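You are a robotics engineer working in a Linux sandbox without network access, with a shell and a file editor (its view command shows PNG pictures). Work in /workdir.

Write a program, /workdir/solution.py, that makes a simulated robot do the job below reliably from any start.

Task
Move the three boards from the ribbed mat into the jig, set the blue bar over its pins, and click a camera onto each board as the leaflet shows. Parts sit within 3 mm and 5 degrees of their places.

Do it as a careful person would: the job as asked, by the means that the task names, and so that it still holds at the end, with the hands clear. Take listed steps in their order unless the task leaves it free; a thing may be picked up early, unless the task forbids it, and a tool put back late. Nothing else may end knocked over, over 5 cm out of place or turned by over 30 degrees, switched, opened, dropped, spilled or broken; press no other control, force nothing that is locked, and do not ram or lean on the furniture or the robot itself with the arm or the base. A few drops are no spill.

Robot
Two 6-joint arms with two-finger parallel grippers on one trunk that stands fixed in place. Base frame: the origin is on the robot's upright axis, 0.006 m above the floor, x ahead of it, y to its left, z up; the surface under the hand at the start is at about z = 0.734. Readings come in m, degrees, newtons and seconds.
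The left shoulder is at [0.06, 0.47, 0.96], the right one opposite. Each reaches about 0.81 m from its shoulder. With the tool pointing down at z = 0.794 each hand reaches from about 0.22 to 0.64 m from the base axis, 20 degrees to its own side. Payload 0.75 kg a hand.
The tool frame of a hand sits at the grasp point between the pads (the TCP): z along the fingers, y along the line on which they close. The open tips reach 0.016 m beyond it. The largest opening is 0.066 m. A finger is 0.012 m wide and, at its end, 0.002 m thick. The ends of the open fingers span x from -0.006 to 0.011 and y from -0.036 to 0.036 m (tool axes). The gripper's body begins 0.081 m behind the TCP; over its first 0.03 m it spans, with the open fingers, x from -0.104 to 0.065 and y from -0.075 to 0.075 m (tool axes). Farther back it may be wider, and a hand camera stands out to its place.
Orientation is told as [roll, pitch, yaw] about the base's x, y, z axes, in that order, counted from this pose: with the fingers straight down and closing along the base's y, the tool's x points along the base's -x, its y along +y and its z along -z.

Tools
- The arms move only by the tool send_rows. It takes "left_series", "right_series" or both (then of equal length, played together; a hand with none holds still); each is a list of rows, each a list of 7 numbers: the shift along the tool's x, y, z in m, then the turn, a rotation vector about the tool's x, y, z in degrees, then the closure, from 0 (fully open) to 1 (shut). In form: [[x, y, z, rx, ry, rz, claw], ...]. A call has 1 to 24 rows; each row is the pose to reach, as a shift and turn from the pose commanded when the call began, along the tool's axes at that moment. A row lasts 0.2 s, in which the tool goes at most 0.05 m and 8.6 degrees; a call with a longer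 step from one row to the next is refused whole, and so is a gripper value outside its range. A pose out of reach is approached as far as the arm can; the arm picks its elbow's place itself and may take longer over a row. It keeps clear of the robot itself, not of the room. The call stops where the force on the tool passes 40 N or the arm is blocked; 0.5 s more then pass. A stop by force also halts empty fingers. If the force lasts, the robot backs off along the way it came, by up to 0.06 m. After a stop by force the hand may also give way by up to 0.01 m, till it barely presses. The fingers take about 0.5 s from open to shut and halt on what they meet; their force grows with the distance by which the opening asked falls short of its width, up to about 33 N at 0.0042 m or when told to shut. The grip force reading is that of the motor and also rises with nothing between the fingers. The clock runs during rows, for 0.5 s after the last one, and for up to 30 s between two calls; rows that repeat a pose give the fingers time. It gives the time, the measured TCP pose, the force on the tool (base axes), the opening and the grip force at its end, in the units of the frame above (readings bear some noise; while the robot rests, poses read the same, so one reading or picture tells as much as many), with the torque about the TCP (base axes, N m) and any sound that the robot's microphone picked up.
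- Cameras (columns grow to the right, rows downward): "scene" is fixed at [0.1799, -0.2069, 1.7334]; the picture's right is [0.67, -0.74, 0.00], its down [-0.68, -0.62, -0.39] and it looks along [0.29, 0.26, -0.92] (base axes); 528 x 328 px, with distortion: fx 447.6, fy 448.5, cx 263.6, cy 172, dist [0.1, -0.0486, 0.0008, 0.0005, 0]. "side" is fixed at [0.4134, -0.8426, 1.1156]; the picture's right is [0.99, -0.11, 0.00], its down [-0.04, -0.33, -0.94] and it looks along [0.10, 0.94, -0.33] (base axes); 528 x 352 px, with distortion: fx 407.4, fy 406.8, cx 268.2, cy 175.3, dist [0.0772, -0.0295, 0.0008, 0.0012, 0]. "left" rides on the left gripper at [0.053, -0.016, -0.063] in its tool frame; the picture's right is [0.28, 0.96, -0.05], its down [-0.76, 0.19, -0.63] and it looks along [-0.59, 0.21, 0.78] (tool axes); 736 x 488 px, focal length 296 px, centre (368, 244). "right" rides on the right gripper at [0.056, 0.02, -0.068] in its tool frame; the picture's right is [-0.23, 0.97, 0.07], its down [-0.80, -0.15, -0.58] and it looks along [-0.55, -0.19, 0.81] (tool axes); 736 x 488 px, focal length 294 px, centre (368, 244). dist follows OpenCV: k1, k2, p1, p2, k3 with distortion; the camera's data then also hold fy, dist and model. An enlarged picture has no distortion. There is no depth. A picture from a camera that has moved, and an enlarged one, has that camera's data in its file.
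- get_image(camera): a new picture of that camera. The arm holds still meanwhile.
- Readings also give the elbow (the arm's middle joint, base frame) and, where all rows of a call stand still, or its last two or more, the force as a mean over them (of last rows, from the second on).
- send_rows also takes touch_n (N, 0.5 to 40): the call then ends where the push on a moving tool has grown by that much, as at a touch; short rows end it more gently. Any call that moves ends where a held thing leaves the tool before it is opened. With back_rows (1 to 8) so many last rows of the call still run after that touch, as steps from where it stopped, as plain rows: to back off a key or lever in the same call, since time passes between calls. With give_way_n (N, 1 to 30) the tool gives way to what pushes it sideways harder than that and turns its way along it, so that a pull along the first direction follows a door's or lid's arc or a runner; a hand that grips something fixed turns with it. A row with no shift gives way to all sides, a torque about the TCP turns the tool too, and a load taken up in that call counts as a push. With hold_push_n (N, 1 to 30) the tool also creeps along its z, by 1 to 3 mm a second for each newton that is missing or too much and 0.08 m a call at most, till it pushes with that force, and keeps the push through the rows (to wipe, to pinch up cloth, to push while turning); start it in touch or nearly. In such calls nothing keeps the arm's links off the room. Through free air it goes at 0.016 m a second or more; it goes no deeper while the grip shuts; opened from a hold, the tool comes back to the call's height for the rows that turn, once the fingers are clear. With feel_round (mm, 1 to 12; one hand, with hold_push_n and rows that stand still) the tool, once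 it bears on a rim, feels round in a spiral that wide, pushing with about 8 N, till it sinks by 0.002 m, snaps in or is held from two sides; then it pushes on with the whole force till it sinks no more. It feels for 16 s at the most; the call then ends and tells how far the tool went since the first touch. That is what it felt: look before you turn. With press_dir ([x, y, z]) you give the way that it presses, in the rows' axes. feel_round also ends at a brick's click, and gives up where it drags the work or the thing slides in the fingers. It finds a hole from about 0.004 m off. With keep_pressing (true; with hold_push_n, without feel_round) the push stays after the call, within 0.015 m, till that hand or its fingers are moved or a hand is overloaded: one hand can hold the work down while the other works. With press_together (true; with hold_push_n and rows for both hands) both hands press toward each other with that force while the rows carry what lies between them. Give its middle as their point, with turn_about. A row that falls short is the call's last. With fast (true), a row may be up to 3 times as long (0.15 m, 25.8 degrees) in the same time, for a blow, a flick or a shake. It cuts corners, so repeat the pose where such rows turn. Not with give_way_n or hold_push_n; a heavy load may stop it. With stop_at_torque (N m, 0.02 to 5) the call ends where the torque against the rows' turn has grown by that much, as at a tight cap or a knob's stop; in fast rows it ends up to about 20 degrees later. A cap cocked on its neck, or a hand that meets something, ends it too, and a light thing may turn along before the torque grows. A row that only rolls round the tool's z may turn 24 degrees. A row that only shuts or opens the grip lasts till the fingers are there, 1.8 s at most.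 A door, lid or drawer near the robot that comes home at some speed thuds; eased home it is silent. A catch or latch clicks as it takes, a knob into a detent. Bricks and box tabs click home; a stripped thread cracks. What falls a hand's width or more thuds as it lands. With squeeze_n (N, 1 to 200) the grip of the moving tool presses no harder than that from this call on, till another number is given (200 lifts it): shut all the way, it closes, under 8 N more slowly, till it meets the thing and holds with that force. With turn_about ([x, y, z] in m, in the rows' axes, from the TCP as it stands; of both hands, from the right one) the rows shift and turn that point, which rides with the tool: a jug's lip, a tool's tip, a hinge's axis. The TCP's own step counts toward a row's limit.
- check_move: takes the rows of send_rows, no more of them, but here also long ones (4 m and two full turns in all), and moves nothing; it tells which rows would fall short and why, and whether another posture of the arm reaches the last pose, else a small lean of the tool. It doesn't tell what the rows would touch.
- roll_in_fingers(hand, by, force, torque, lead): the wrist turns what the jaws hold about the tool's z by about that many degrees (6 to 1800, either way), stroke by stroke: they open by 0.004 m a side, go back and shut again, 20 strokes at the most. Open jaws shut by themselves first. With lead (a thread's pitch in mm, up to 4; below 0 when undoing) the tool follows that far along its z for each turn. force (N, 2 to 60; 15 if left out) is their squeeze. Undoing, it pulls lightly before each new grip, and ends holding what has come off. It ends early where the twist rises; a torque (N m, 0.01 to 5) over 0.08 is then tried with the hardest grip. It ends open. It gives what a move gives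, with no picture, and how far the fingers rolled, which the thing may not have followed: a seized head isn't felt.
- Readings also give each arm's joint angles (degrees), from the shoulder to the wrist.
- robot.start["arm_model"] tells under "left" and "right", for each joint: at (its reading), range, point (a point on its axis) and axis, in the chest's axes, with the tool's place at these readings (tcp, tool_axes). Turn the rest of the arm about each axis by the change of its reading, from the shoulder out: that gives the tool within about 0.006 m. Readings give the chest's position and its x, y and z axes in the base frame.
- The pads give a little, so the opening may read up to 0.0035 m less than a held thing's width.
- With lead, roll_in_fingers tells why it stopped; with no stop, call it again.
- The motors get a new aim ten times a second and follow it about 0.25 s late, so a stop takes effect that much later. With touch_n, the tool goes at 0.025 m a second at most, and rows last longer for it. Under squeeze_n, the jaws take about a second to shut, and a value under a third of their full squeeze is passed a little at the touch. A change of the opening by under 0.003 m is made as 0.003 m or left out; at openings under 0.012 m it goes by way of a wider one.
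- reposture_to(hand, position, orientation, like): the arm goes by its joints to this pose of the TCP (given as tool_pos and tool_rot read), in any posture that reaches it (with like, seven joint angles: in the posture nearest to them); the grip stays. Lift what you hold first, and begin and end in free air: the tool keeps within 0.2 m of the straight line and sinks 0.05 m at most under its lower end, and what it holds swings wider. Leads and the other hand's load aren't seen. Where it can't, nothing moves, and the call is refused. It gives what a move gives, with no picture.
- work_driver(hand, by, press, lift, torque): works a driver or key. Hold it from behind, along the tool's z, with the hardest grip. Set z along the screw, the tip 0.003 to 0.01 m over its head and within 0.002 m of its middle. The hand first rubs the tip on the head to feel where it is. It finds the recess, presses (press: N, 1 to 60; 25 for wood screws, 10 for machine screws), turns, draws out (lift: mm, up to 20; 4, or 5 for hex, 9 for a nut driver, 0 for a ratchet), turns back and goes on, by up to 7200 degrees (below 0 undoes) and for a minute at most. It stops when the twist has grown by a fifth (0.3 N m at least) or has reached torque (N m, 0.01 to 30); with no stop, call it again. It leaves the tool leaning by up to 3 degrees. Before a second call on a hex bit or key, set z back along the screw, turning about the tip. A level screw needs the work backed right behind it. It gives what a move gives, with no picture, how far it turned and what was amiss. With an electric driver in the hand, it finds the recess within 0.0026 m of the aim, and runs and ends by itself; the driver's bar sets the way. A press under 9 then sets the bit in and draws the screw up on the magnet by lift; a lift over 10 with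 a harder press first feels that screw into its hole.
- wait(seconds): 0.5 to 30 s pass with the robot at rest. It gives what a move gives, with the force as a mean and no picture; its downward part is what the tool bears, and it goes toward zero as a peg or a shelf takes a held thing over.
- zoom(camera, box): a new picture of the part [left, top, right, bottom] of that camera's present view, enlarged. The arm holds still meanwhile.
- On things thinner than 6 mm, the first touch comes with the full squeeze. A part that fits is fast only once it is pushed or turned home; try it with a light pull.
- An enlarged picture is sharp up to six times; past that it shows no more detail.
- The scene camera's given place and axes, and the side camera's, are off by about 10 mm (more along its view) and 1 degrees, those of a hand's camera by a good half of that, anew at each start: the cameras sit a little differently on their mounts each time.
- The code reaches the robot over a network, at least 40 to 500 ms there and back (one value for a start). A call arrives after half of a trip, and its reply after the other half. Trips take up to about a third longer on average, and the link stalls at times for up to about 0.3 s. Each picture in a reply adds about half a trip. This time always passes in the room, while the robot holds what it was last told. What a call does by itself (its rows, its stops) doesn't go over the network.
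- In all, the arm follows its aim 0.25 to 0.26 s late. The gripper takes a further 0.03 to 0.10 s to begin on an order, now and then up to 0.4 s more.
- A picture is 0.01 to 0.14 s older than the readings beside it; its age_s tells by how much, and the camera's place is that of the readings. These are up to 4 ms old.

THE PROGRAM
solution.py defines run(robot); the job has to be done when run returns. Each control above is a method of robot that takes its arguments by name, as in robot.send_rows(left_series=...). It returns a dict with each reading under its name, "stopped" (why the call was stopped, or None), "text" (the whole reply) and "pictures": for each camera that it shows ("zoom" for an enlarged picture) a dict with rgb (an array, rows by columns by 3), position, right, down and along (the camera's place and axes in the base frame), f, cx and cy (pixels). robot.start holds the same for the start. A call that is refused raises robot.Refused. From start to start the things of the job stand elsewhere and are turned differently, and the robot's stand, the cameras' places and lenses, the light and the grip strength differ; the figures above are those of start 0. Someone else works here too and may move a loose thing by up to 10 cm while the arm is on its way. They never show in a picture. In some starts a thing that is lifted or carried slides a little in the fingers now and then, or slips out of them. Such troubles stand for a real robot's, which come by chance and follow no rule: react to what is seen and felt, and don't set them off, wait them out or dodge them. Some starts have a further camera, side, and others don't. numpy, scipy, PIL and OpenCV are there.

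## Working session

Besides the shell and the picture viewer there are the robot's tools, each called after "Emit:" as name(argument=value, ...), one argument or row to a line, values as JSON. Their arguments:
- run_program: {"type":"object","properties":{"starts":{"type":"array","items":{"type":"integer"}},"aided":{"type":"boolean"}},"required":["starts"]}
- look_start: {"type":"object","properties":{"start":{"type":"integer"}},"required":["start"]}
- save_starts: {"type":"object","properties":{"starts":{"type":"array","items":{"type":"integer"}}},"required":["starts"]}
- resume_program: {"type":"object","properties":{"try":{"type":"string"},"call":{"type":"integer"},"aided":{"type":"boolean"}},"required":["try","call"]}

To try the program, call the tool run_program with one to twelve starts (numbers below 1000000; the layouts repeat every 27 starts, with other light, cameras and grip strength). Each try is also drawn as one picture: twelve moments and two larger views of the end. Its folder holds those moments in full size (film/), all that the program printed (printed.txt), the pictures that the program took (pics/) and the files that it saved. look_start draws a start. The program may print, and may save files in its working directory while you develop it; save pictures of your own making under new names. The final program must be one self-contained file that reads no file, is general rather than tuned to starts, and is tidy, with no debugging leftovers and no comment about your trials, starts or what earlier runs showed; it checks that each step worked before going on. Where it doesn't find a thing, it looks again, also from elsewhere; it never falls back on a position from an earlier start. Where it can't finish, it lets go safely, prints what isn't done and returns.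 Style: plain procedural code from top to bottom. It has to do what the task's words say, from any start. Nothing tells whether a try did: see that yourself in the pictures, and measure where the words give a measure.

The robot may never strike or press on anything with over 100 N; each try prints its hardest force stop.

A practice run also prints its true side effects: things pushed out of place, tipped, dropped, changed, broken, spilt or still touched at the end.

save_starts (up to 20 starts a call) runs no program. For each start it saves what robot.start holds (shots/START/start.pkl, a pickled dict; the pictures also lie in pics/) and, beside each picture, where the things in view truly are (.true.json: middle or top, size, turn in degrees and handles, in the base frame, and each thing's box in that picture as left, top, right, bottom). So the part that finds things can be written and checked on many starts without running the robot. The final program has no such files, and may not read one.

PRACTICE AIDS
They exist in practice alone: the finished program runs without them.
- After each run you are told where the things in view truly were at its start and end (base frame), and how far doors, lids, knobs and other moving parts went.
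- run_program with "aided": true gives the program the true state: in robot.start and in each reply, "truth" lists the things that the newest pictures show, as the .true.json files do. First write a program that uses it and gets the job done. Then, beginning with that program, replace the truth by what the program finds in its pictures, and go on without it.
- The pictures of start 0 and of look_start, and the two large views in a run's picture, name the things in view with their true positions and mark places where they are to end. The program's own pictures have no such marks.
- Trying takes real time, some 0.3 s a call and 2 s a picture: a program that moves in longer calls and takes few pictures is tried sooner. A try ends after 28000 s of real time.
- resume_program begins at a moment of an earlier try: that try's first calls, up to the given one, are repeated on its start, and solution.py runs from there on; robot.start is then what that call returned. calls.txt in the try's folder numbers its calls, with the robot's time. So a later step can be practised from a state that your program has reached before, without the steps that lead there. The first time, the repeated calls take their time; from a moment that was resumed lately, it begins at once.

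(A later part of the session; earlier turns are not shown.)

```bash
cd /workdir && cat mot.py && cat dev.py && cat build.py brief.sh lg.sh kp.sh ed.py
```

```text
from vis import *

# ---------------------------------------------------------------- the arms
# Hand poses are those of the middle of the finger tips, with the axes of the tool.

TIP = pose((2.05, 0, 16))
DOWN = pose(turn=(0, 180, 0))
SHOULDERS = {"left": np.array([60, 470, 960]), "right": np.array([60, -470, 960])}
OTHER = {"left": "right", "right": "left"}
UPPER_ARM, FOREARM, WRIST = 305.8, 300.0, pose((0, 0, 199.7)) @ TIP
WIDEST = 66
CARRIER = np.array([(x, y, -depth) for x, depth, outer in ((-26, 53, 30), (8, 62, 30), (10, 85, 48), (-26, 100, 48)) for y in (5, outer)])
STIFFNESS = np.array([43, 265, 227, 78, 37, 10])


class Mishap(Exception):
    """A step did not work out."""


def wrist_of(side, hands):
    return (hands @ inv(WRIST))[..., :3, 3] - SHOULDERS[side]


def joints_for(side, hands):
    x, y, z = wrist_of(side, hands).T
    bend = np.arccos(np.clip((x * x + y * y + z * z - UPPER_ARM ** 2 - FOREARM ** 2) / (2 * UPPER_ARM * FOREARM), -1, 1))
    swing = np.arctan2(y, x)
    lift = np.arctan2(np.hypot(x, y), z) - np.arctan2(FOREARM * np.sin(bend), UPPER_ARM + FOREARM * np.cos(bend))
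    forearm = Rotation.from_euler("ZY", np.c_[swing, lift + bend])
    return np.degrees(np.c_[swing, lift, bend, (forearm.inv() * Rotation.from_matrix(hands[:, :3, :3])).as_euler("ZYZ")])


def hand_at(side, q):
    return (pose(SHOULDERS[side], (0, 0, q[0])) @ pose(turn=(0, q[1], 0)) @ pose((0, 0, UPPER_ARM), (0, q[2], 0))
            @ pose((0, 0, FOREARM), (0, 0, q[3])) @ pose(turn=(0, q[4], 0)) @ pose(turn=(0, 0, q[5])) @ WRIST)


def spare_reach(side, hands):
    """How far each hand pose is from the arm's limits, in about mm."""
    q = joints_for(side, hands)
    return np.min([598 - norm(wrist_of(side, hands), axis=1), 2 * (81 - q[:, 1]), 2 * (q[:, 4] - 12), 2 * (124 - q[:, 4]),
                   2 * (172 - abs(q[:, 5]))], axis=0)


def note(arm, reply):
    side = arm["side"]
    turn = Rotation.from_euler("xyz", reply[side + "_tool_rot"], degrees=True).as_rotvec(degrees=True)
    arm["hand"] = pose(1000 * np.array(reply[side + "_tool_pos"]), turn) @ DOWN @ TIP
    arm["width"] = 1000 * reply[side + "_width"]
    arm["reply"] = reply


def give(q):
    """How far the joints sag under the arm's weight, and how far friction holds them back."""
    out = UPPER_ARM * np.sin(np.radians(q[1])) + FOREARM * np.sin(np.radians(q[1] + q[2]))
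    return np.array([0, out / 380, .5, 0, .1, 0]), np.array([.27, out / 640, .45, .03, .05, .15])


def joints_now(arm):
    return joints_for(arm["side"], arm["hand"][None])[0]


def call(arm, control, **arguments):
    try:
        return getattr(arm["robot"], control)(**arguments)
    except arm["robot"].Refused as refusal:
        raise Mishap(f"the robot refused a call: {refusal}") from None


def take_aim(arm):
    """Gives the arm an absolute aim where it stands, from which later rows are counted."""
    position, orientation, angles = (list(arm["reply"][arm["side"] + name]) for name in ("_tool_pos", "_tool_rot", "_joint angles"))
    reply = call(arm, "reposture_to", hand=arm["side"], position=position, orientation=orientation, like=angles)
    arm["aim"], arm["trim"] = arm["hand"], np.zeros(6)
    note(arm, reply)


def send(arm, aims, **options):
    for first in range(0, len(aims), 24):
        steps = [TIP @ inv(arm["aim"]) @ aim @ inv(TIP) for aim in aims[first:first + 24]]
        rows = [[*(step[:3, 3] / 1000).tolist(), *turn_of(step).tolist(), arm["claw"]] for step in steps]
        note(arm, call(arm, "send_rows", **{arm["side"] + "_series": rows}, **options))
        arm["aim"] = aims[first:first + 24][-1]
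        arm["heard"] += arm["reply"]["text"]
        if arm["reply"]["stopped"]:
            arm["aim"] = arm["hand"]
            raise Mishap(f"the {arm['side']} arm was stopped: {arm['reply']['stopped']}")


def drive(arm, angles, step, free=True):
    """Leads the joints through the angles, aiming each ahead by its sag and its friction; in free air it learns the rest."""
    side, start = arm["side"], joints_now(arm)
    ways = np.clip(np.diff([start, *angles], axis=0) * len(angles) / 0.03, -1, 1)
    aims = [arm["aim"]]
    for q, way in zip(angles, ways):
        sag, friction = give(q)
        aims += between(aims[-1], hand_at(side, q + arm["trim"] - sag + friction * way), step)
    send(arm, aims[1:] + aims[-1:] * 3)
    if free:
        reached = joints_now(arm)
        lead = angles[-1] + friction * ways[-1] - reached
        moved = (reached - start) * ways[-1] > 0.12
        arm["trim"] += 0.3 * np.clip(lead - np.where(moved, friction * ways[-1], np.clip(lead, -friction, friction)), -1, 1)


def glide(arm, *goals):
    path = [hand for start, end in zip((arm["hand"], *goals), goals) for hand in between(start, end, 6)]
    drive(arm, joints_for(arm["side"], np.array(path)), 12)


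def nudge(arm, goal, free=True):
    """A short exact move: the sticky swing and elbow joints rest, so the hand may tilt a little."""
    side, q, moving = arm["side"], joints_now(arm), [1, 3, 4, 5]
    start = q.copy()
    for _ in range(3):
        hands = [hand_at(side, angles) for angles in (q, *(q + 0.1 * np.eye(6)[moving]))]
        misses = np.array([[*(goal - hand)[:3, 3], turn_of(goal @ inv(hand))[2]] for hand in hands])
        q[moving] += 0.1 * np.linalg.solve((misses[0] - misses[1:]).T, misses[0])
    if q[1] > start[1] - 0.1:
        q[1] = max(q[1], start[1] + 0.03)
    drive(arm, [q], 1, free)


def bear_down(arm, force):
    """Aims the soft joints so far past where they stand that the finger tips press straight down with the force."""
    q = joints_now(arm)
    heights = np.array([hand_at(arm["side"], angles)[2, 3] for angles in (q, *(q + np.eye(6)))])
    levers = (heights[0] - heights[1:]) / np.radians(1) / 1000
    drive(arm, [q + np.degrees(force * levers / STIFFNESS)], 4, free=False)


def rattle(arm, radius):
    """Circles and twists the hand a little as it bears down, so that what it holds slides off a chamfer."""
    position, upright = arm["aim"][:3, 3], pose(turn=turn_of(arm["aim"]))
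    circles = [pose(position + radius * np.array([np.cos(angle), np.sin(angle), 0]), (0, 0, radius / 3 * np.sin(1.5 * angle))) @ upright
               for angle in np.arange(16) * np.pi / 4]
    send(arm, circles + [arm["aim"]] * 2)


def between(start, end, step, spin=0):
    """Poses on the straight way to end; the turn about the vertical is made spin whole turns longer."""
    change = Rotation.from_matrix(end[:3, :3] @ start[:3, :3].T).as_quat(canonical=True)
    yaw = 2 * np.degrees(np.arctan2(change[2], change[3])) + 360 * spin
    tilt = turn_of(pose(turn=(0, 0, -yaw)) @ end @ inv(start))
    shift = end[:3, 3] - start[:3, 3]
    count = int(max(norm(shift) / step, np.hypot(yaw, norm(tilt)) / 6)) + 1
    upright = pose(turn=turn_of(start))
    return [pose(start[:3, 3] + k * shift, (0, 0, k * yaw)) @ pose(turn=k * tilt) @ upright
            for k in np.arange(1, count + 1) / count]


def open_to(arm, width):
    """Sets the opening that the fingers take during the next move."""
    arm["claw"] = float(np.clip(1 - width / WIDEST, 0, 1))


def set_opening(arm, width, **options):
    open_to(arm, width)
    send(arm, [arm["aim"]] * 3, **options)


def loosen(arm):
    """Opens the fingers by their least step, and has them stay as they then are."""
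    narrow = arm["width"]
    for _ in range(4):
        if not 2 < arm["width"] - narrow < 4.3:
            open_to(arm, arm["width"] + (3.3 if arm["width"] - narrow < 3 else -3.3))
            send(arm, [arm["aim"]])
    open_to(arm, arm["width"])


# ---------------------------------------------------------------- the hand cameras


def hide(view, points):
    """Leaves out the part of the view that a body with these corners covers."""
    outline = cv2.convexHull(np.int32(pixels(view, apply(inv(view["pose"]), points))))
    cv2.fillConvexPoly(view["open"], outline, 0)


def finger_corners(width, side, depths):
    return np.array([(x, side * (width / 2 + y), -d) for d in depths
                     for x in (5.3 + .2 * d, -5.3 - .353 * d) for y in (.096 * d - .3, 1.9 + .45 * d)])


def hide_fingers(view, arm):
    for side in (1, -1):
        hide(view, apply(arm["hand"], finger_corners(arm["width"], side, (-.3, 70))))
        hide(view, apply(arm["hand"], (CARRIER + (0, arm["width"] / 2, 0)) * (1, side, 1)))


def blank_view(arm):
    """The part of its view that the fingers leave to the hand's camera, without a picture."""
    view = {**arm["lens"], "pose": arm["hand"] @ arm["mount"], "open": arm["lens"]["open"].copy()}
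    hide_fingers(view, arm)
    return view


def look(arm, points=None, fingers=False):
    """A picture of the hand's camera, enlarged to the points if there are any."""
    camera, lens = arm["hand"] @ arm["mount"], arm["lens"]
    if points is None:
        picture = call(arm, "get_image", camera=arm["side"])["pictures"][arm["side"]]
    else:
        size = np.array(lens["open"].shape[::-1])
        at = np.clip(pixels(lens, apply(inv(camera), points)), 0, size)
        extent = size * np.clip((np.ptp(at, axis=0) / size).max(), 1 / 6, 1)
        corner = np.clip((at.min(0) + at.max(0) - extent) / 2, 0, size - extent)
        picture = call(arm, "zoom", camera=arm["side"], box=[*corner.tolist(), *(corner + extent).tolist()])["pictures"]["zoom"]
    view = {**make_view(picture), "pose": camera}
    if not fingers:
        hide_fingers(view, arm)
    return view


def calibrate(arm):
    """Finds the camera's true place on the hand from the outline of the fingers; tells whether they were made out."""
    given = arm["hand"] @ inv(TIP)
    shape, leeway = fingers_shape(arm["width"]), (6, 6, 8, .3, .3, .3)
    wide = look(arm, fingers=True)
    tool, _ = best_of(fit([(wide, shape)], given, (12, 10, 8, 6, 4, 3, 2, 1), leeway, given @ pose(shift))
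                      for shift in product((-15, -5, 5, 15), repeat=3))
    close = look(arm, apply(tool, shape[shape[:, 2] > 0, :3]), fingers=True)
    tool, share = fit([(wide, shape), (close, shape)], given, (1, .6, .4, .3), leeway, tool)
    if share > 0.6:
        arm["mount"] = inv(tool @ TIP) @ wide["pose"]
    return share > 0.6


def make_arm(robot, side):
    arm = {"robot": robot, "side": side, "claw": 0.0, "heard": "", "lens": make_view(robot.start["pictures"][side])}
    note(arm, robot.start)
    arm["mount"] = inv(arm["hand"]) @ arm["lens"]["pose"]
    return arm


# ======== development hooks
import sys as _sys, pickle as _pickle, os as _os, traceback as _tb, time as _time
np.set_printoptions(suppress=True, precision=1, linewidth=200)
_n = [0]; _calls = [0]; _os.makedirs('ov', exist_ok=True)
_home_in = home_in
def _draw(view, shape, place, reach):
    im = np.clip(view['rgb'], 0, 255).astype(np.uint8); im[view['open'] == 0] = im[view['open'] == 0] // 2 + np.uint8((40, 0, 0))
    pts, edge, across, found = match_edges(view, shape, place, reach)
    if len(pts):
        at = pixels(view, apply(inv(view['pose']) @ place, pts)); good = found & (abs(((at - edge) * across).sum(1)) < 1.3)
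        for (x, y), g in zip(at, good): cv2.circle(im, (int(round(x * 8)), int(round(y * 8))), 10, (0, 255, 0) if g else (255, 0, 255), -1, 16, 3)
    return im
def home_in(view, kind, guess, reach, twist):
    stages = kind['stages']; place, share = _home_in(view, kind, guess, reach, twist); _n[0] += 1; d = inv(guess[0]) @ place
    f = _sys._getframe(); names = []
    while f: names.append(f.f_code.co_name); f = f.f_back
    who = '<'.join([x for x in names[1:7] if x not in ('sight', 'locate', 'run', '_run', 'bring', 'seat_offset', 'check_seat')][:1])
    _log(f"  #{_n[0]} c{_calls[0]} {kind['name']}{kind['width'] if 'righted' in kind else ''} {who} r{reach} q{share:.2f} d{d[:3, 3]} {turn_of(d)}")
    cv2.imwrite(f'ov/{_n[0]}.jpg', _draw(view, shape_from(apply(inv(place), view['pose'][:3, 3]), stages[-1][0], kind), place, stages[-1][1])[..., ::-1])
    _pickle.dump((dict(view, rgb=cv2.imencode('.png', np.clip(view['rgb'] + .5, 0, 255).astype(np.uint8))[1], open=cv2.imencode('.png', view['open'])[1]), kind if kind['name'] == 'jig' or 'righted' in kind else kind['name'], guess, reach, twist, None, place, share), open(f'ov/{_n[0]}.pkl', 'wb'))
    return place, share
def _log(*a):
    with open('log.txt', 'a') as f: _print(*a, file=f)
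_print = print
def print(*a):
    _log(*a)
    if isinstance(a[0], str) and a[0][:1].isupper(): _print(f'c{_calls[0]}', ' '.join(map(str, a)).replace('Trying again, as ', '').replace('arm was stopped: stopped in ', '').replace('; the commanded pose is now the measured one', '')[:100])
_drive = drive; _moves = []
def drive(arm, angles, step, free=True):
    m = dict(side=arm['side'], q0=joints_now(arm), want=np.array(angles), step=step, free=free, aim0=arm['aim'], trim=arm['trim'].copy(), hold='grip' in str([t.keys() for t in _cell.get('things', [])]))
    _drive(arm, angles, step, free); m.update(q1=joints_now(arm), aim1=arm['aim']); _moves.append(m); _pickle.dump(_moves, open('moves.pkl', 'wb'))
_cell = {}
_set_up = set_up
def set_up(cell):
    global _cell
    _cell = cell; _set_up(cell)
_nudge = nudge
def nudge(arm, goal, free=True):
    d = (goal - arm['hand'])[:3, 3]; _nudge(arm, goal, free)
    _log(f"    nudge c{_calls[0]} {d} miss {(arm['hand'] - goal)[:3, 3]} spare {spare_reach(arm['side'], arm['hand'][None])} F{arm['reply'][arm['side'] + '_contact_force']} w{arm['width']:.1f}")
class _Robot:
    def __init__(s, r): s.r = r; s.start = r.start; s.Refused = r.Refused
    def __getattr__(s, k):
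        def call(**kw):
            _calls[0] += 1; rep = getattr(s.r, k)(**kw)
            extra = [l for l in rep['text'].split('\n') if any(w in l.lower() for w in ('sound', 'heard', 'click', 'thud'))]
            if extra or rep.get('stopped'): _log('    !!', _calls[0], extra, rep.get('stopped'))
            return rep
        return call
KINDS = {k['name']: k for k in (BOARD, BAR, CAMERA, JIG, REST)}
def checkpoint(cell, label=''):
    state = dict(cell, jig=None, things=[dict(t, kind=t['kind']['name'], **({'stages': t['kind']['stages'], 'covers': t['kind']['covers']} if t['kind']['name'] == 'jig' else {})) for t in cell['things']],
                 arms={s: {k: v for k, v in a.items() if k not in ('robot', 'lens', 'reply')} | {'lens': {'f': a['lens']['f'], 'centre': a['lens']['centre'], 'shape': a['lens']['open'].shape}} for s, a in cell['arms'].items()})
    _pickle.dump(state, open(f'state{_calls[0]}.pkl', 'wb')); _log(f'== state {_calls[0]} {label} cpu {_time.process_time():.0f}')
def restore(robot):
    global _cell
    import base64
    cell = _cell = _pickle.loads(base64.b64decode(_STATE)); _calls[0] = _CALL
    for t in cell['things']: t['kind'] = dict(JIG, stages=t.pop('stages'), covers=t.pop('covers')) if 'stages' in t else KINDS[t['kind']]
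    for a in cell['arms'].values():
        a['robot'] = robot; a['lens']['open'] = np.ones(a['lens']['shape'], np.uint8)
    cell['jig'] = things_of(cell, JIG)[0]
    for t in cell['things']: t['old'] = 'seat' in t
    reply = robot.wait(seconds=0.5)
    for a in cell['arms'].values(): note(a, reply)
    return cell
_bring = bring
_settled = settled
def settled(jig, t): return t if t.get('old') else _settled(jig, t)
_search = search
def search(cell, kind, count, *a): return [] if count == 4 and things_of(cell, kind) else _search(cell, kind, count, *a)
def bring(cell, kind, *a):
    done = [t for t in things_of(cell, kind) if t.get('old') and offset_between(t['seat'], a[0][0])[0] < 10]
    if done and len(a) == 1: return done[0], True
    held = [t for t in things_of(cell, kind) if 'grip' in t]
    if held: a = a[0], held
    checkpoint(cell, kind['name']); return _bring(cell, kind, *a)
_set_in = set_in
def set_in(cell, *a):
    checkpoint(cell, 'set_in'); return _set_in(cell, *a)
_click_on = click_on
def click_on(cell, *a):
    checkpoint(cell, 'click_on'); return _click_on(cell, *a)
_tamp = tamp
def tamp(cell, *a):
    checkpoint(cell, 'tamp'); return _tamp(cell, *a)
_bring_over = bring_over
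def bring_over(cell, arm, thing, seat):
    g = _bring_over(cell, arm, thing, seat); _log('tilt', turn_of(inv(seat) @ g), 'gripforce', arm['reply'][arm['side'] + '_grasp_force'], 'corner', min((apply(thing['grip'], (x, 0, 0)) for x in (-5, 5)), key=lambda p: p[2])); return g
_run = run
def run(robot):
    t = _time.time()
    try: _run(_Robot(robot))
    except Exception: _log(_tb.format_exc()); _print(_tb.format_exc()[-300:])
    _print('real', round(_time.time() - t), 'cpu', round(_time.process_time()))
_s = [0]
def snap(arm, cam='side', size=110, dz=-20):
    r = arm['robot']
    try: p = r.get_image(camera=cam)['pictures'][cam]
    except Exception: cam = 'scene'; p = r.get_image(camera=cam)['pictures'][cam]
    v = make_view(p); loc = apply(inv(v['pose']), arm['hand'][:3, 3] + (0, 0, dz)); u = pixels(v, loc); h, w = p['rgb'].shape[:2]
    e = np.array([1, h / w]) * max(size * v['f'] / loc[2], w / 12); c = np.clip(u - e, 0, np.array([w, h]) - 2 * e)
    im = r.zoom(camera=cam, box=[*c.tolist(), *(c + 2 * e).tolist()])['pictures']['zoom']['rgb']; _s[0] += 1
    cv2.imwrite(f'ov/{1000 + _s[0]}.jpg', im[..., ::-1]); _log(f'  snap {1000 + _s[0]}')
TRIES = 12
_seat_offset = seat_offset
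def seat_offset(arm, thing, *a):
    d = _seat_offset(arm, thing, *a); _log(_sys._getframe(1).f_code.co_name if 'grip' in thing else 'check', thing['kind']['name'], d[:3, 3], turn_of(d)); return d
_rattle = rattle
def rattle(arm, r):
    z = arm['hand'][:3, 3]; _rattle(arm, r); _log(f"    rattle c{_calls[0]} {r:.1f} moved {arm['hand'][:3, 3] - z}")
_fit = fit
def fit(sights, *a):
    r = _fit(sights, *a)
    if len(sights) == 2: _log(f'calibrate q{r[1]:.2f}')
    return r
_glide = glide
def glide(arm, *goals):
    z = arm['hand'][:3, 3]; _glide(arm, *goals)
    if _sys._getframe(1).f_code.co_name == 'let_go': _log(f"    out c{_calls[0]} moved {arm['hand'][:3, 3] - z} w{arm['width']:.1f}")
_plan = plan
def plan(cell, thing, seats):
    way = _plan(cell, thing, seats); g = way['grip']
    _log('plan', thing['kind']['name'], thing['place'][:3, 3], f"cost {way['cost']:.1f}", way['side'], f"lean {np.degrees(np.arctan2(g[0, 2], -g[2, 2])):.0f}", 'flip' if g[0, 0] > 0 else 'normal', ('spot', way['spot'][:3, 3].round().tolist(), round(yaw_of(way['spot']))) if 'spot' in way else '')
    return way
_bear_down = bear_down
def bear_down(arm, force):
    z = arm['hand'][:3, 3]; _bear_down(arm, force)
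    if force: _log(f"    press c{_calls[0]} {force:.0f} moved {arm['hand'][:3, 3] - z} F{arm['reply'][arm['side'] + '_contact_force']} q{joints_now(arm)[1:3]} w{arm['width']:.1f}")
_on_seat = on_seat
def on_seat(cell, arm, thing, seat):
    if _sys._getframe(1).f_locals.get('camera', {}).get('old') and thing['kind']['name'] == 'board': return True
    return _on_seat(cell, arm, thing, seat)
import sys,base64,re
src=open('vis.py').read()+'\n\n'+open('mot.py').read().replace('from vis import *\n\n','')+'\n\n'+open('job.py').read().replace('from mot import *\n\n','')
for extra in sys.argv[1:]:
    if extra.endswith('.pkl'): src+=f"\n_STATE = {base64.b64encode(open(extra,'rb').read())!r}\n_CALL = {re.findall('[0-9]+',extra)[-1]}\n"
    else: src+=open(extra).read()
open('solution.py','w').write(src); compile(src,'solution.py','exec'); print(len(src.split('\n')),'lines')
cat keep/$1/log.txt | tr -s ' ' | grep -E "^Trying|^== |^check|^press_home|^tilt|snap|^Giving" | sed 's/ cpu.*//; s/== state/@/; s/gripforce/g/; s/corner.*//; s/ None//; s/press_home/ph/' | tr '\n' ';' | sed 's/;@/\n@/g'; echo
# lg.sh RUN from to : log lines between calls
awk -v a=$2 -v b=$3 '{if (match($0,/ c[0-9]+ /)) c=substr($0,RSTART+2,RLENGTH-3)+0} c>=a && c<=b' keep/$1/log.txt | sed 's/spare /s/; s/; the commanded.*//; s/  */ /g; s/\[ /[/g; s/ \]/]/g' | cut -c1-125
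for r in runs/$1_*; do mkdir -p keep/$(basename $r); cp -r $r/ov $r/log.txt $r/*.pkl keep/$(basename $r)/; done
import re
def sub(f, a, b):
    s=open(f).read(); assert s.count(a)==1,(f,a,s.count(a)); open(f,'w').write(s.replace(a,b))
def fn(f, name, new):
    s=open(f).read(); m=re.search(r'^def '+name+r'\(.*?(?=\n\n\n|\Z)',s,re.S|re.M); assert m,name
    new=new.strip('\n'); s=s[:m.start()]+new+s[m.end()+(0 if new else 3):]; open(f,'w').write(s.rstrip('\n')+'\n')
```

```bash
cd /workdir && sed -n 1,400p job.py
```

```text
from mot import *

# ---------------------------------------------------------------- the things of the job
# Boxes are x0, x1, y0, y1, z0, z1 in the thing's own frame. A grip is the hand's pose in that frame.


def make_grips(point, leans, flips=(0, 180), headings=(0,)):
    """Grips across the thing's y axis, with the fingers' lowest corner at the point; all is then turned by each heading."""
    return np.array([pose(turn=(0, 0, heading)) @ pose(np.add(point, (corner, 0, abs(corner))), (0, -lean, 0)) @ pose(turn=(0, 0, flip)) @ DOWN
                     for lean, corner in zip(leans, 5 * np.sin(np.radians(leans))) for flip in flips for heading in headings])


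def make_tilts(rolls, pitches=(0,), yaws=(0,)):
    return np.array([pose(turn=(0, 0, yaw)) @ pose(turn=(roll, pitch, 0)) for roll, pitch, yaw in product(rolls, pitches, yaws)])


def laying_out(*steps):
    """A lifted board's printer hangs from its hinge, so the board comes down nose up and backwards to lay it out."""
    return [pose((61 + ahead, 0, height), (0, -tilt, 0)) @ pose((-61, 0, 0)) for ahead, height, tilt in steps]


BOARD = {"name": "board", "stages": [(BOARD_ROUGH, 1.5), (BOARD_FINE, .3)], "tops": (20, 45), "sway": 2, "proof": .6, "apart": 45, "field": 150,
         "boxes": [(-62, 61, -31, 31, -5.5, 4), (61, 130, -41, 41, -5.5, 35), (61, 100, -41, 41, -66, 0)], "foot": 6.3,
         "grips": np.vstack([make_grips((4, .45, -4.2), range(-15, 46, 5)), make_grips((4, .45, -4.2), (-35, -25), flips=(0,))]),
         "width": 61, "opening": WIDEST, "release": WIDEST, "squeeze": 200,
         "take_tilts": make_tilts((-2, 0, 2)), "put_tilts": make_tilts(range(-6, 7, 3)),
         "travel": 145, "way_in": laying_out((25, 62, 15), (0, 42, 8), (0, 24, 0)),
         "way_down": laying_out((70, 80, 15), (30, 52, 15), (0, 31, 0), (0, 15, 0)),
         "grip_play": (1.5, 1), "descent": (12, 7), "play": .6, "probing": 0, "seating": ((7, 2), (7, 4)), "proud": 1.2, "slack": (2, 2, 4.4)}
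BAR = {"name": "bar", "stages": [(BAR_EDGES, 2), (BAR_EDGES, .6)], "tops": (17, 45), "sway": .05, "proof": .62, "apart": 100, "field": 200,
       "boxes": [(-152, 152, -8, 8, -15, 0)], "foot": 17,
       "grips": make_grips((-77, 0, -10), (0, 5, 10), flips=(180,), headings=(0, 180)),
       "width": 16, "opening": 36, "release": 36, "squeeze": 200,
       "take_tilts": make_tilts(range(-15, 16, 5)), "put_tilts": make_tilts(range(-15, 16, 5)),
       "travel": 110, "way_in": [pose((0, 0, 54)), pose((0, 0, 40))], "way_down": [pose((0, 0, 20))],
       "grip_play": (1.5, 1), "descent": (32, 28), "play": .6, "probing": 4, "seating": ((5, 2), (5, 3), (5, 3)), "proud": 5, "slack": (12, 3, 1.5)}
FIRM_BAR = {**BAR, "grips": make_grips((-46, 0, -11), (0, 5, 10), flips=(180,), headings=(0, 180)), "grip_play": (6, 7)}
BAR_ON_SIDE = {**FIRM_BAR, "stages": [(BAR_SIDE_EDGES, 2), (BAR_SIDE_EDGES, .6)], "sway": 1, "width": 12,
               "righted": (FIRM_BAR, pose((0, 6, -8), (-90, 0, 0)))}
BAR_ON_BACK = {**FIRM_BAR, "stages": [(BAR_BACK_EDGES, 2), (BAR_BACK_EDGES, .6)], "sway": 1,
               "righted": (BAR_ON_SIDE, pose((0, 8, -6), (-90, 0, 0)))}
CAMERA = {"name": "camera", "stages": [(MODULE_EDGES, .5), (MODULE_EDGES, .2)], "tops": (9, 28, 47), "sway": 2, "proof": .68, "apart": 25, "field": 70,
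          "boxes": [(-17.4, -13.5, -8.1, 3.1, -.3, .9), (-13.5, -4, -3.1, 3.1, -.3, .4), (-4.2, 4.2, -4.2, 4.2, -.3, 4.5)], "foot": .3,
          "grips": make_grips((0, 0, .8), range(-30, 46, 5)),
          "width": 8.3, "opening": 17, "release": 15, "squeeze": 32,
          "take_tilts": make_tilts((-4, 0, 4), (-5, 0, 5), range(-15, 16, 5)),
          "put_tilts": np.vstack([make_tilts(np.linspace(-4.5, 4.5, 7), (-8, -4, 0, 4), (-1.5, 0, 1.5)), make_tilts(range(-14, 15, 2), (-8, -4, 0))]),
          "travel": 95, "way_in": [pose((0, 0, 28)), pose((0, 0, 14))], "way_down": [pose((0, 0, 18))],
          "grip_play": (1.5, 1), "descent": (7,), "play": .8, "probing": 0, "seating": ((2, 0),), "proud": 2.4, "slack": (1.2, 1.2, 2.6)}
CAMERA_ON_BOARD = {**CAMERA, "grips": make_grips((0, 0, 1.4), range(-30, 46, 5)), "opening": 13}
JIG = {"name": "jig", "stages": [(JIG_EDGES, 3), (JIG_EDGES, .6)], "posts": JIG_POSTS, "covers": [], "tops": (8,), "sway": 2, "proof": .6, "apart": 100,
       "boxes": [(-106, 106, -156, 156, -8, 21), (-86, -70, 134, 150, 0, 44), (-86, -70, -150, -134, 0, 44)]}
REST = {"name": "module rest", "stages": [(REST_EDGES, 2), (REST_EDGES, .7)], "tops": (15,), "sway": 2, "proof": .82, "apart": 100,
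        "boxes": [(-48, 48, -52, 52, -15, 0)]}
ON_LENS = make_grips((0, 0, 4.4), range(20, 51, 5), flips=(180,), headings=range(-60, 61, 15))
IN_SLOT = [pose((-30, y, 16)) for y in SLOTS]
ON_PINS = [pose((-77.8, 0, 32), (0, 0, turn)) for turn in (90, -90)]
ON_BOARD = pose((46.77, -5.02, 1.35))
PLATFORM = (np.eye(4), (-500, 205, -800, 800, 0, 845))
BEHIND_JIG = (160, 600, -900, 900, 0, 300)
MAT_UNDER_BOARD = (-80, 80, -50, 50, -20, -6)
BENCH_POINTS = [(490, 230), (500, -100), (340, -150), (500, -340), (350, 90), (500, 80), (430, 380), (380, -380), (600, 330), (600, -420)]
DOUBTS = [(0, 0, 0, 0), (12, -10, 0, 0), (12, 10, 0, 0), (30, 0, 5, 0), (30, 0, -5, 0), (30, 0, 0, 5), (30, 0, 0, -5)]
TRAVEL_HEIGHT = 100
TRIES = 16


def corners_of(box):
    return np.array(list(product(box[:2], box[2:4], box[4:])))


def offset_between(a, b):
    """Distance and angle between two poses."""
    return norm((a - b)[:3, 3]), norm(turn_of(inv(a) @ b))


def postures(kind):
    return (BAR, BAR_ON_SIDE, BAR_ON_BACK) if kind["name"] == "bar" else (kind,)


def things_of(cell, kind):
    return [thing for thing in cell["things"] if thing["kind"]["name"] == kind["name"]]


# ---------------------------------------------------------------- planning


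def obstacles(cell, but=None):
    return cell["fixed"] + [(thing["place"], box) for thing in cell["things"] if thing is not but for box in thing["kind"]["boxes"]]


def clearance(places, points, blocks):
    """For each of the places, how near the points that ride on it come to any block."""
    room = np.full(len(places), 100.0)
    for frame, (x0, x1, y0, y1, _, top) in blocks:
        relative = inv(frame) @ places
        x, y, z = np.swapaxes(relative[:, :3, :3] @ points.T + relative[:, :3, 3:], 0, 1)
        room = np.minimum(room, np.max([x0 - x, x - x1, y0 - y, y - y1, z - top], axis=0).min(1))
    return room


def hand_points(opening):
    body = [(x, side * y, -depth) for side in (1, -1)
            for x, y, depth in (*product((28, -28), (15, 30, 45, 60, 75), [80]), (-106, 25, 111), (-85, 25, 118), (56, 28, 72), (66, 28, 88))]
    corners = np.vstack([finger_corners(opening, side, (25, 36, 47, 58, 69)) for side in (1, -1)])
    return np.vstack([body, corners, (corners[::2] + corners[1::2]) / 2])


def outline_points(kind):
    return np.array([(x, y, box[4]) for box in kind["boxes"] for x in np.linspace(*box[:2], 7) for y in np.linspace(*box[2:4], 3)])


def backed_off(hands, height):
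    """Hand poses that much higher: the first 30 mm straight up, the rest half way back along the fingers."""
    hands = np.array(hands)
    slant = np.maximum(np.asarray(height) - 30, 0)[..., None] / 2
    hands[..., :2, 3] += slant * hands[..., :2, 2] / hands[..., 2:3, 2]
    hands[..., 2, 3] += height
    return hands


def aloft(cell, hands, height=TRAVEL_HEIGHT):
    return backed_off(hands, np.maximum(cell["bench"] + height - hands[..., 2, 3], 0))


def strain(cell, side, thing, places, grips, way=()):
    """Grows as taking the thing, or putting it by that way, brings the hand near the arm's limits or other things."""
    kind = thing["kind"]
    stations = [places @ step @ grips for step in (*way[:1], np.eye(4))]
    reach = np.min([spare_reach(side, hands) for hands in stations + [aloft(cell, stations[0], kind["travel"])]], axis=0)
    room = np.min([clearance(hands, hand_points(kind["opening"]), obstacles(cell, thing)) for hands in stations], axis=0)
    return np.exp(np.minimum((12 - reach) / 5, 20)) + np.exp(np.minimum((8 - room) / 4, 20))


def awkwardness(grips):
    """Fingers that stand upright hold best, and a camera that looks straight down sees best."""
    lean, slant = np.degrees(np.arccos(np.clip(-grips[:, 2, :3] @ [[0, -.6], [0, 0], [1, .8]], -1, 1))).T
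    return (lean / 40) ** 2 + (slant / 42) ** 4


def eased(cell, side, thing, place, grips, way=()):
    """For each grip, the least strain with the thing at the place, and the slight tilt that gives it."""
    tilts = thing["kind"]["put_tilts" if way else "take_tilts"]
    costs = np.array([norm(turn_of(tilt) / (3, 6, 2 if way else 6)) ** 2 + strain(cell, side, thing, place @ tilt, grips, way) for tilt in tilts])
    return costs.min(0), tilts[costs.argmin(0)]


def winding(side, hands):
    """The turn of the wrist's last joint, scaled so that a change of it counts as a cost."""
    return joints_for(side, hands.reshape(-1, 4, 4))[:, 5] / 200


def free_spots(cell, thing):
    """Places on the bare bench for the thing, and how cramped each is."""
    kind = thing["kind"]
    spots = np.array([pose((x, y, cell["bench"] + kind["foot"]), (0, 0, yaw))
                      for x in range(250, 480, 20) for y in range(-300, 301, 25) for yaw in range(0, 360, 15)])
    blocks = [block for block in obstacles(cell, thing) if block is not cell["floor"]]
    room = np.min([clearance(spots @ pose((ahead, 0, 0)), outline_points(kind) * (1, 1, 0) - (0, 0, 50), blocks)
                   for ahead in (0, kind["way_down"][0][0, 3] * 0.6)], axis=0)
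    free = room >= min(15, room.max())
    elbow_room = clearance(spots[free] @ DOWN, hand_points(WIDEST), [PLATFORM])
    return spots[free], np.exp((30 - room[free]) / 8) + 4 * np.exp(-elbow_room / 35)


def plan(cell, thing, seats):
    """The best arm and grip for moving the thing, and its seat; or a free spot, if it has to be taken anew there."""
    kind = thing["kind"]
    if "grip" in thing:
        grips, takes = np.array([thing["grip"], *kind["grips"]]), {(thing["side"], 0): 0}
    else:
        grips = kind["grips"]
        takes = {(side, i): cost for side in SHOULDERS
                 for i, cost in enumerate(awkwardness(grips) + eased(cell, side, thing, thing["place"], grips)[0])}
    if "righted" in kind:
        side, i = min(takes, key=takes.get)
        return {"cost": takes[side, i], "side": side, "grip": grips[i]}
    puts, ways = [], []
    for side, seat in product(SHOULDERS, seats):
        goal = cell["jig"]["place"] @ seat
        wound = winding(side, goal @ grips)
        carrying = abs(wound - winding(side, thing["place"] @ grips)) + 6 * thing.get("misses", 0)
        for i, cost in enumerate(awkwardness(grips) + eased(cell, side, thing, goal, grips, kind["way_in"])[0]):
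            puts.append((cost, side, i, wound[i]))
            ways.append({"cost": takes.get((side, i), np.inf) + carrying[i] + cost, "side": side, "grip": grips[i], "seat": seat})
    relay_cost = 4 + 4 * thing.get("relays", 0) + 4 * ("grip" in thing)
    if min(way["cost"] for way in ways) > min(takes.values()) + min(puts)[0] + relay_cost:
        spots, cramped = free_spots(cell, thing)
        onward = np.min([cost + strain(cell, side, thing, spots, grips[i]) + abs(wound - winding(side, spots @ grips[i]))
                         for cost, side, i, wound in sorted(puts)[:5]], axis=0)
        for side, i in sorted(takes, key=takes.get)[:8]:
            carrying = abs(winding(side, spots @ grips[i]) - winding(side, thing["place"] @ grips[i]))
            costs = takes[side, i] + carrying + strain(cell, side, thing, spots, grips[i], kind["way_down"]) + cramped + onward
            ways.append({"cost": relay_cost + costs.min(), "side": side, "grip": grips[i], "spot": spots[costs.argmin()]})
    return min(ways, key=lambda way: way["cost"])


# ---------------------------------------------------------------- moving about


def travel(cell, arm, goal, height=TRAVEL_HEIGHT, load=()):
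    """Takes the hand to the goal at travel height, turning it round in the open if need be."""
    side = arm["side"]
    if arm["hand"][2, 3] < cell["bench"] + height - 15:
        withdraw(cell, arm, height)
    start, routes = arm["hand"], []
    for spin in (0, 1, -1):
        routes.append(direct := between(start, goal, 30, spin))
        for skip in (0, len(direct) // 4):
            turning = np.array(direct[skip:len(direct) - skip])
            turning[:, :2, 3] = 390, 0.6 * SHOULDERS[side][1]
            routes.append([*between(start, turning[0], 30), *turning[1:], *between(turning[-1], goal, 30)])
    points = np.vstack([hand_points(arm["width"]), *load])

    def merit(route):
        hands = np.array([start, *route])
        jump = abs(np.diff(joints_for(side, hands), axis=0)).max()
        return min(10, spare_reach(side, hands[1:]).min(), clearance(hands[1:], points, cell["fixed"]).min(), 40 - jump) - len(route) / 20

    drive(arm, joints_for(side, np.array(max(routes, key=merit))), 45)


def withdraw(cell, arm, height):
    glide(arm, raised(arm["hand"], 30), aloft(cell, arm["hand"], max(height, arm["hand"][2, 3] + 31 - cell["bench"])))


def park(cell, arm):
    place = pose((300, 1.1 * SHOULDERS[arm["side"]][1], 950)) @ DOWN
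    if offset_between(arm["hand"], place)[0] > 30:
        travel(cell, arm, place)


def use(cell, side):
    """The arm of that side, with the other one out of its way."""
    park(cell, cell["arms"][OTHER[side]])
    return cell["arms"][side]


def lower(arm, distance, step):
    """Lowers the hand till it bears on something; tells whether it does."""
    start = arm["hand"]
    while start[2, 3] - arm["hand"][2, 3] < distance:
        height = arm["hand"][2, 3]
        nudge(arm, raised(start, height - start[2, 3] - step), free=False)
        if height - arm["hand"][2, 3] < step / 2:
            return True
    return False


# ---------------------------------------------------------------- looking


def hide_thing(view, thing):
    for box in thing["kind"]["boxes"]:
        hide(view, apply(thing["place"], corners_of(box)))


def sight(arm, kind, guesses, reach, twist, cover=None):
    """Looks closely for a thing near the guesses; gives its pose and how well it was made out."""
    edges = kind["stages"][-1][0]
    view = look(arm, apply(guesses[0], np.vstack([edges[:, :3] + np.max(reach) * corner for corner in corners_of((-1, 1, -1, 1, 0))])))
    if cover:
        hide_thing(view, cover)
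    return home_in(view, kind, guesses, reach, twist)


def locate(arm, thing, reach, twist=4, cover=None, guesses=()):
    """Brings the thing's place up to date; the wider the reach, the more its height and tilt are in doubt too."""
    doubts = [pose((0, 0, height), (roll, pitch, 0)) for least, height, roll, pitch in DOUBTS if np.max(reach) >= least]
    place, share = sight(arm, thing["kind"], guesses or thing["place"] @ doubts, reach, twist, cover)
    if share < thing["kind"]["proof"] - 0.2:
        raise Mishap(f"the {thing['kind']['name']} was not seen where it was expected")
    thing["place"] = place


def on_sample_card(view, place):
    ring = pixels(view, apply(inv(view["pose"]) @ place, disc(0, 0, -5, 39, YELLOW, 36)[None, :, :3]))
    return yellow(sample(view["rgb"], ring)).sum() >= 4


def discover(cell, arm, view, kind, guesses, count):
    """Adds the things of the kind that lie at the guesses, each checked in an enlarged picture, till that many are known."""
    shape, grain = kind["stages"][0]
    reach = (45, 10) if kind["name"] == "bar" else 5 * grain
    for guess in guesses:
        known = things_of(cell, kind)
        place, share = fit([(view, shape)], guess, grain * np.array([4, 3, 2, 1.4, 1]), (15, 15, 8, kind["sway"], 2, 10))
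        taken = any(offset_between(thing["place"], place)[0] < max(kind["apart"], 45 * ("seat" in thing)) for thing in known)
        if len(known) >= count or share < 0.6 or taken or abs(place - guess)[2, 3] > 45:
            continue
        sightings = []
        for posture in postures(kind):
            seen, share = sight(arm, posture, [place, place @ pose(turn=(0, 0, 180))], reach, 5)
            new = all(offset_between(thing["place"], seen)[0] > 15 for thing in known)
            if share > kind["proof"] and new and abs(seen - guess)[2, 3] < 45 and not on_sample_card(view, seen):
                sightings.append(({"kind": posture, "place": seen}, (share - 0.6) * len(posture["stages"][-1][0])))
        if sightings:
            cell["things"].append(best_of(sightings)[0])


def overlook(cell, side, point, height):
    """Brings the hand to where its camera looks down on the point between the fingers."""
    arm = use(cell, side)
    x, y = point - SHOULDERS[side][:2]
    out = np.clip(np.hypot(x, y) - 0.25 * height, 260, 560 - 0.2 * height)
    open_to(arm, WIDEST)
    travel(cell, arm, pose((*SHOULDERS[side][:2], cell["bench"] + height), (0, 0, np.degrees(np.arctan2(y, x))))
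           @ pose((out, arm["mount"][1, 3] * height / 120, 0)) @ DOWN)
    return arm


def survey(cell, wanted, points, reach, side=None):
    """Looks round one point after another till the wanted number of each kind is known; tells whether it is."""
    for point in np.array(points):
        if all(len(things_of(cell, kind)) >= count for kind, count in wanted):
            break
        arm = overlook(cell, side or ("left" if point[1] > 0 else "right"), point, min(reach + 80, 280))
        centre = pose((*point, cell["bench"]))
        view = look(arm, apply(centre, corners_of((-reach - 15, reach + 15) * 2 + (0, 15))))
        for kind, count in wanted:
            for top, posture in product(kind["tops"] if "jig" in cell else kind["tops"][:1], postures(kind)):
                if len(things_of(cell, kind)) < count:
                    shape, grain = posture["stages"][0]
                    guesses = scan(view, shape, raised(centre, top), reach, 180, grain * (1 + (reach > 150) / 2), 2 * count)
                    discover(cell, arm, view, posture, guesses, count)
            if kind is BOARD and "jig" in cell:
                discover(cell, arm, view, kind, tumbled_boards(view, cell["bench"]), count)
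    return all(len(things_of(cell, kind)) >= count for kind, count in wanted)


def search(cell, kind, count, place, side=None):
    """Looks for that many further things of the kind at the place and all round it; gives those found."""
    known = len(things_of(cell, kind))
    points = [place[:2, 3] + 1.3 * kind["field"] * np.array(step) for step in sorted(product((0, -1, 1), repeat=2), key=norm)]
    survey(cell, [(kind, known + count)], points, kind["field"], side)
    return things_of(cell, kind)[known:]


# ---------------------------------------------------------------- handling


def plumb(arm, place, grip):
    """The hand's goal for that pose on a level place. The wrist's tilt is read some degrees wrong, so the way is turned back by as much."""
    askew = np.clip(np.degrees(np.cross(place[:3, 2], (0, 0, 1))), -6, 6)
    way = (place @ grip - arm["hand"])[:3, 3]
    return pose(apply(pose(turn=askew), way) - way) @ place @ grip


def close_in(arm, goal, play, height_play):
    """Nudges the hand till it stands at the goal; it isn't lifted for a trifle, as the shoulder jerks when it turns back."""
    sunk = 0
    for tries in range(10):
        nudge(arm, raised(goal, sunk))
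        *aside, above = (arm["hand"] - goal)[:3, 3]
        if norm(aside) < play * 1.1 ** tries and abs(above) < height_play + tries / 4:
            return
        if above > 8:
            break
        sunk = above if -height_play < above < 0 else 0
    raise Mishap("the hand did not get to its goal")


def touch(arm, goal):
    """Sets the hand down on what lies under it at the goal."""
    for _ in range(5):
        close_in(arm, raised(goal, 5), 1, 2.5)
        nudge(arm, raised(goal, -1.5), free=False)
        if offset_between(arm["hand"], goal)[0] < 1.6:
            return
    raise Mishap("the fingers did not land where they should")


def approach(cell, arm, thing, grip):
    """Brings the open hand to just above its grip on the thing, looking at the thing anew at each stop."""
    open_to(arm, WIDEST)
    travel(cell, arm, aloft(cell, thing["place"] @ backed_off(grip, 70)))
    locate(arm, thing, 32, 10)
    glide(arm, plumb(arm, thing["place"], backed_off(grip, 40)))
    locate(arm, thing, 8)
    open_to(arm, thing["kind"]["opening"])
    glide(arm, plumb(arm, thing["place"], raised(grip, 16)))
    locate(arm, thing, 4)
    close_in(arm, plumb(arm, thing["place"], raised(grip, 9)), 1.5, 3)
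    locate(arm, thing, 2, 2)


def grasp(cell, arm, thing, grip):
    tilt = eased(cell, arm["side"], thing, thing["place"], grip[None])[1][0]
    approach(cell, arm, thing, tilt @ grip)
    before = thing["place"]
    close_in(arm, plumb(arm, before, tilt @ grip), *thing["kind"]["grip_play"])
    locate(arm, thing, 3)
    if (inv(before) @ thing["place"])[2, 2] < 0.998:
        raise Mishap(f"a finger has tipped the {thing['kind']['name']}")
    set_opening(arm, 0, squeeze_n=thing["kind"]["squeeze"])
    thing.update(grip=inv(thing["place"]) @ arm["hand"], side=arm["side"])
    check_hold(arm, thing)


def holds(arm, thing):
```

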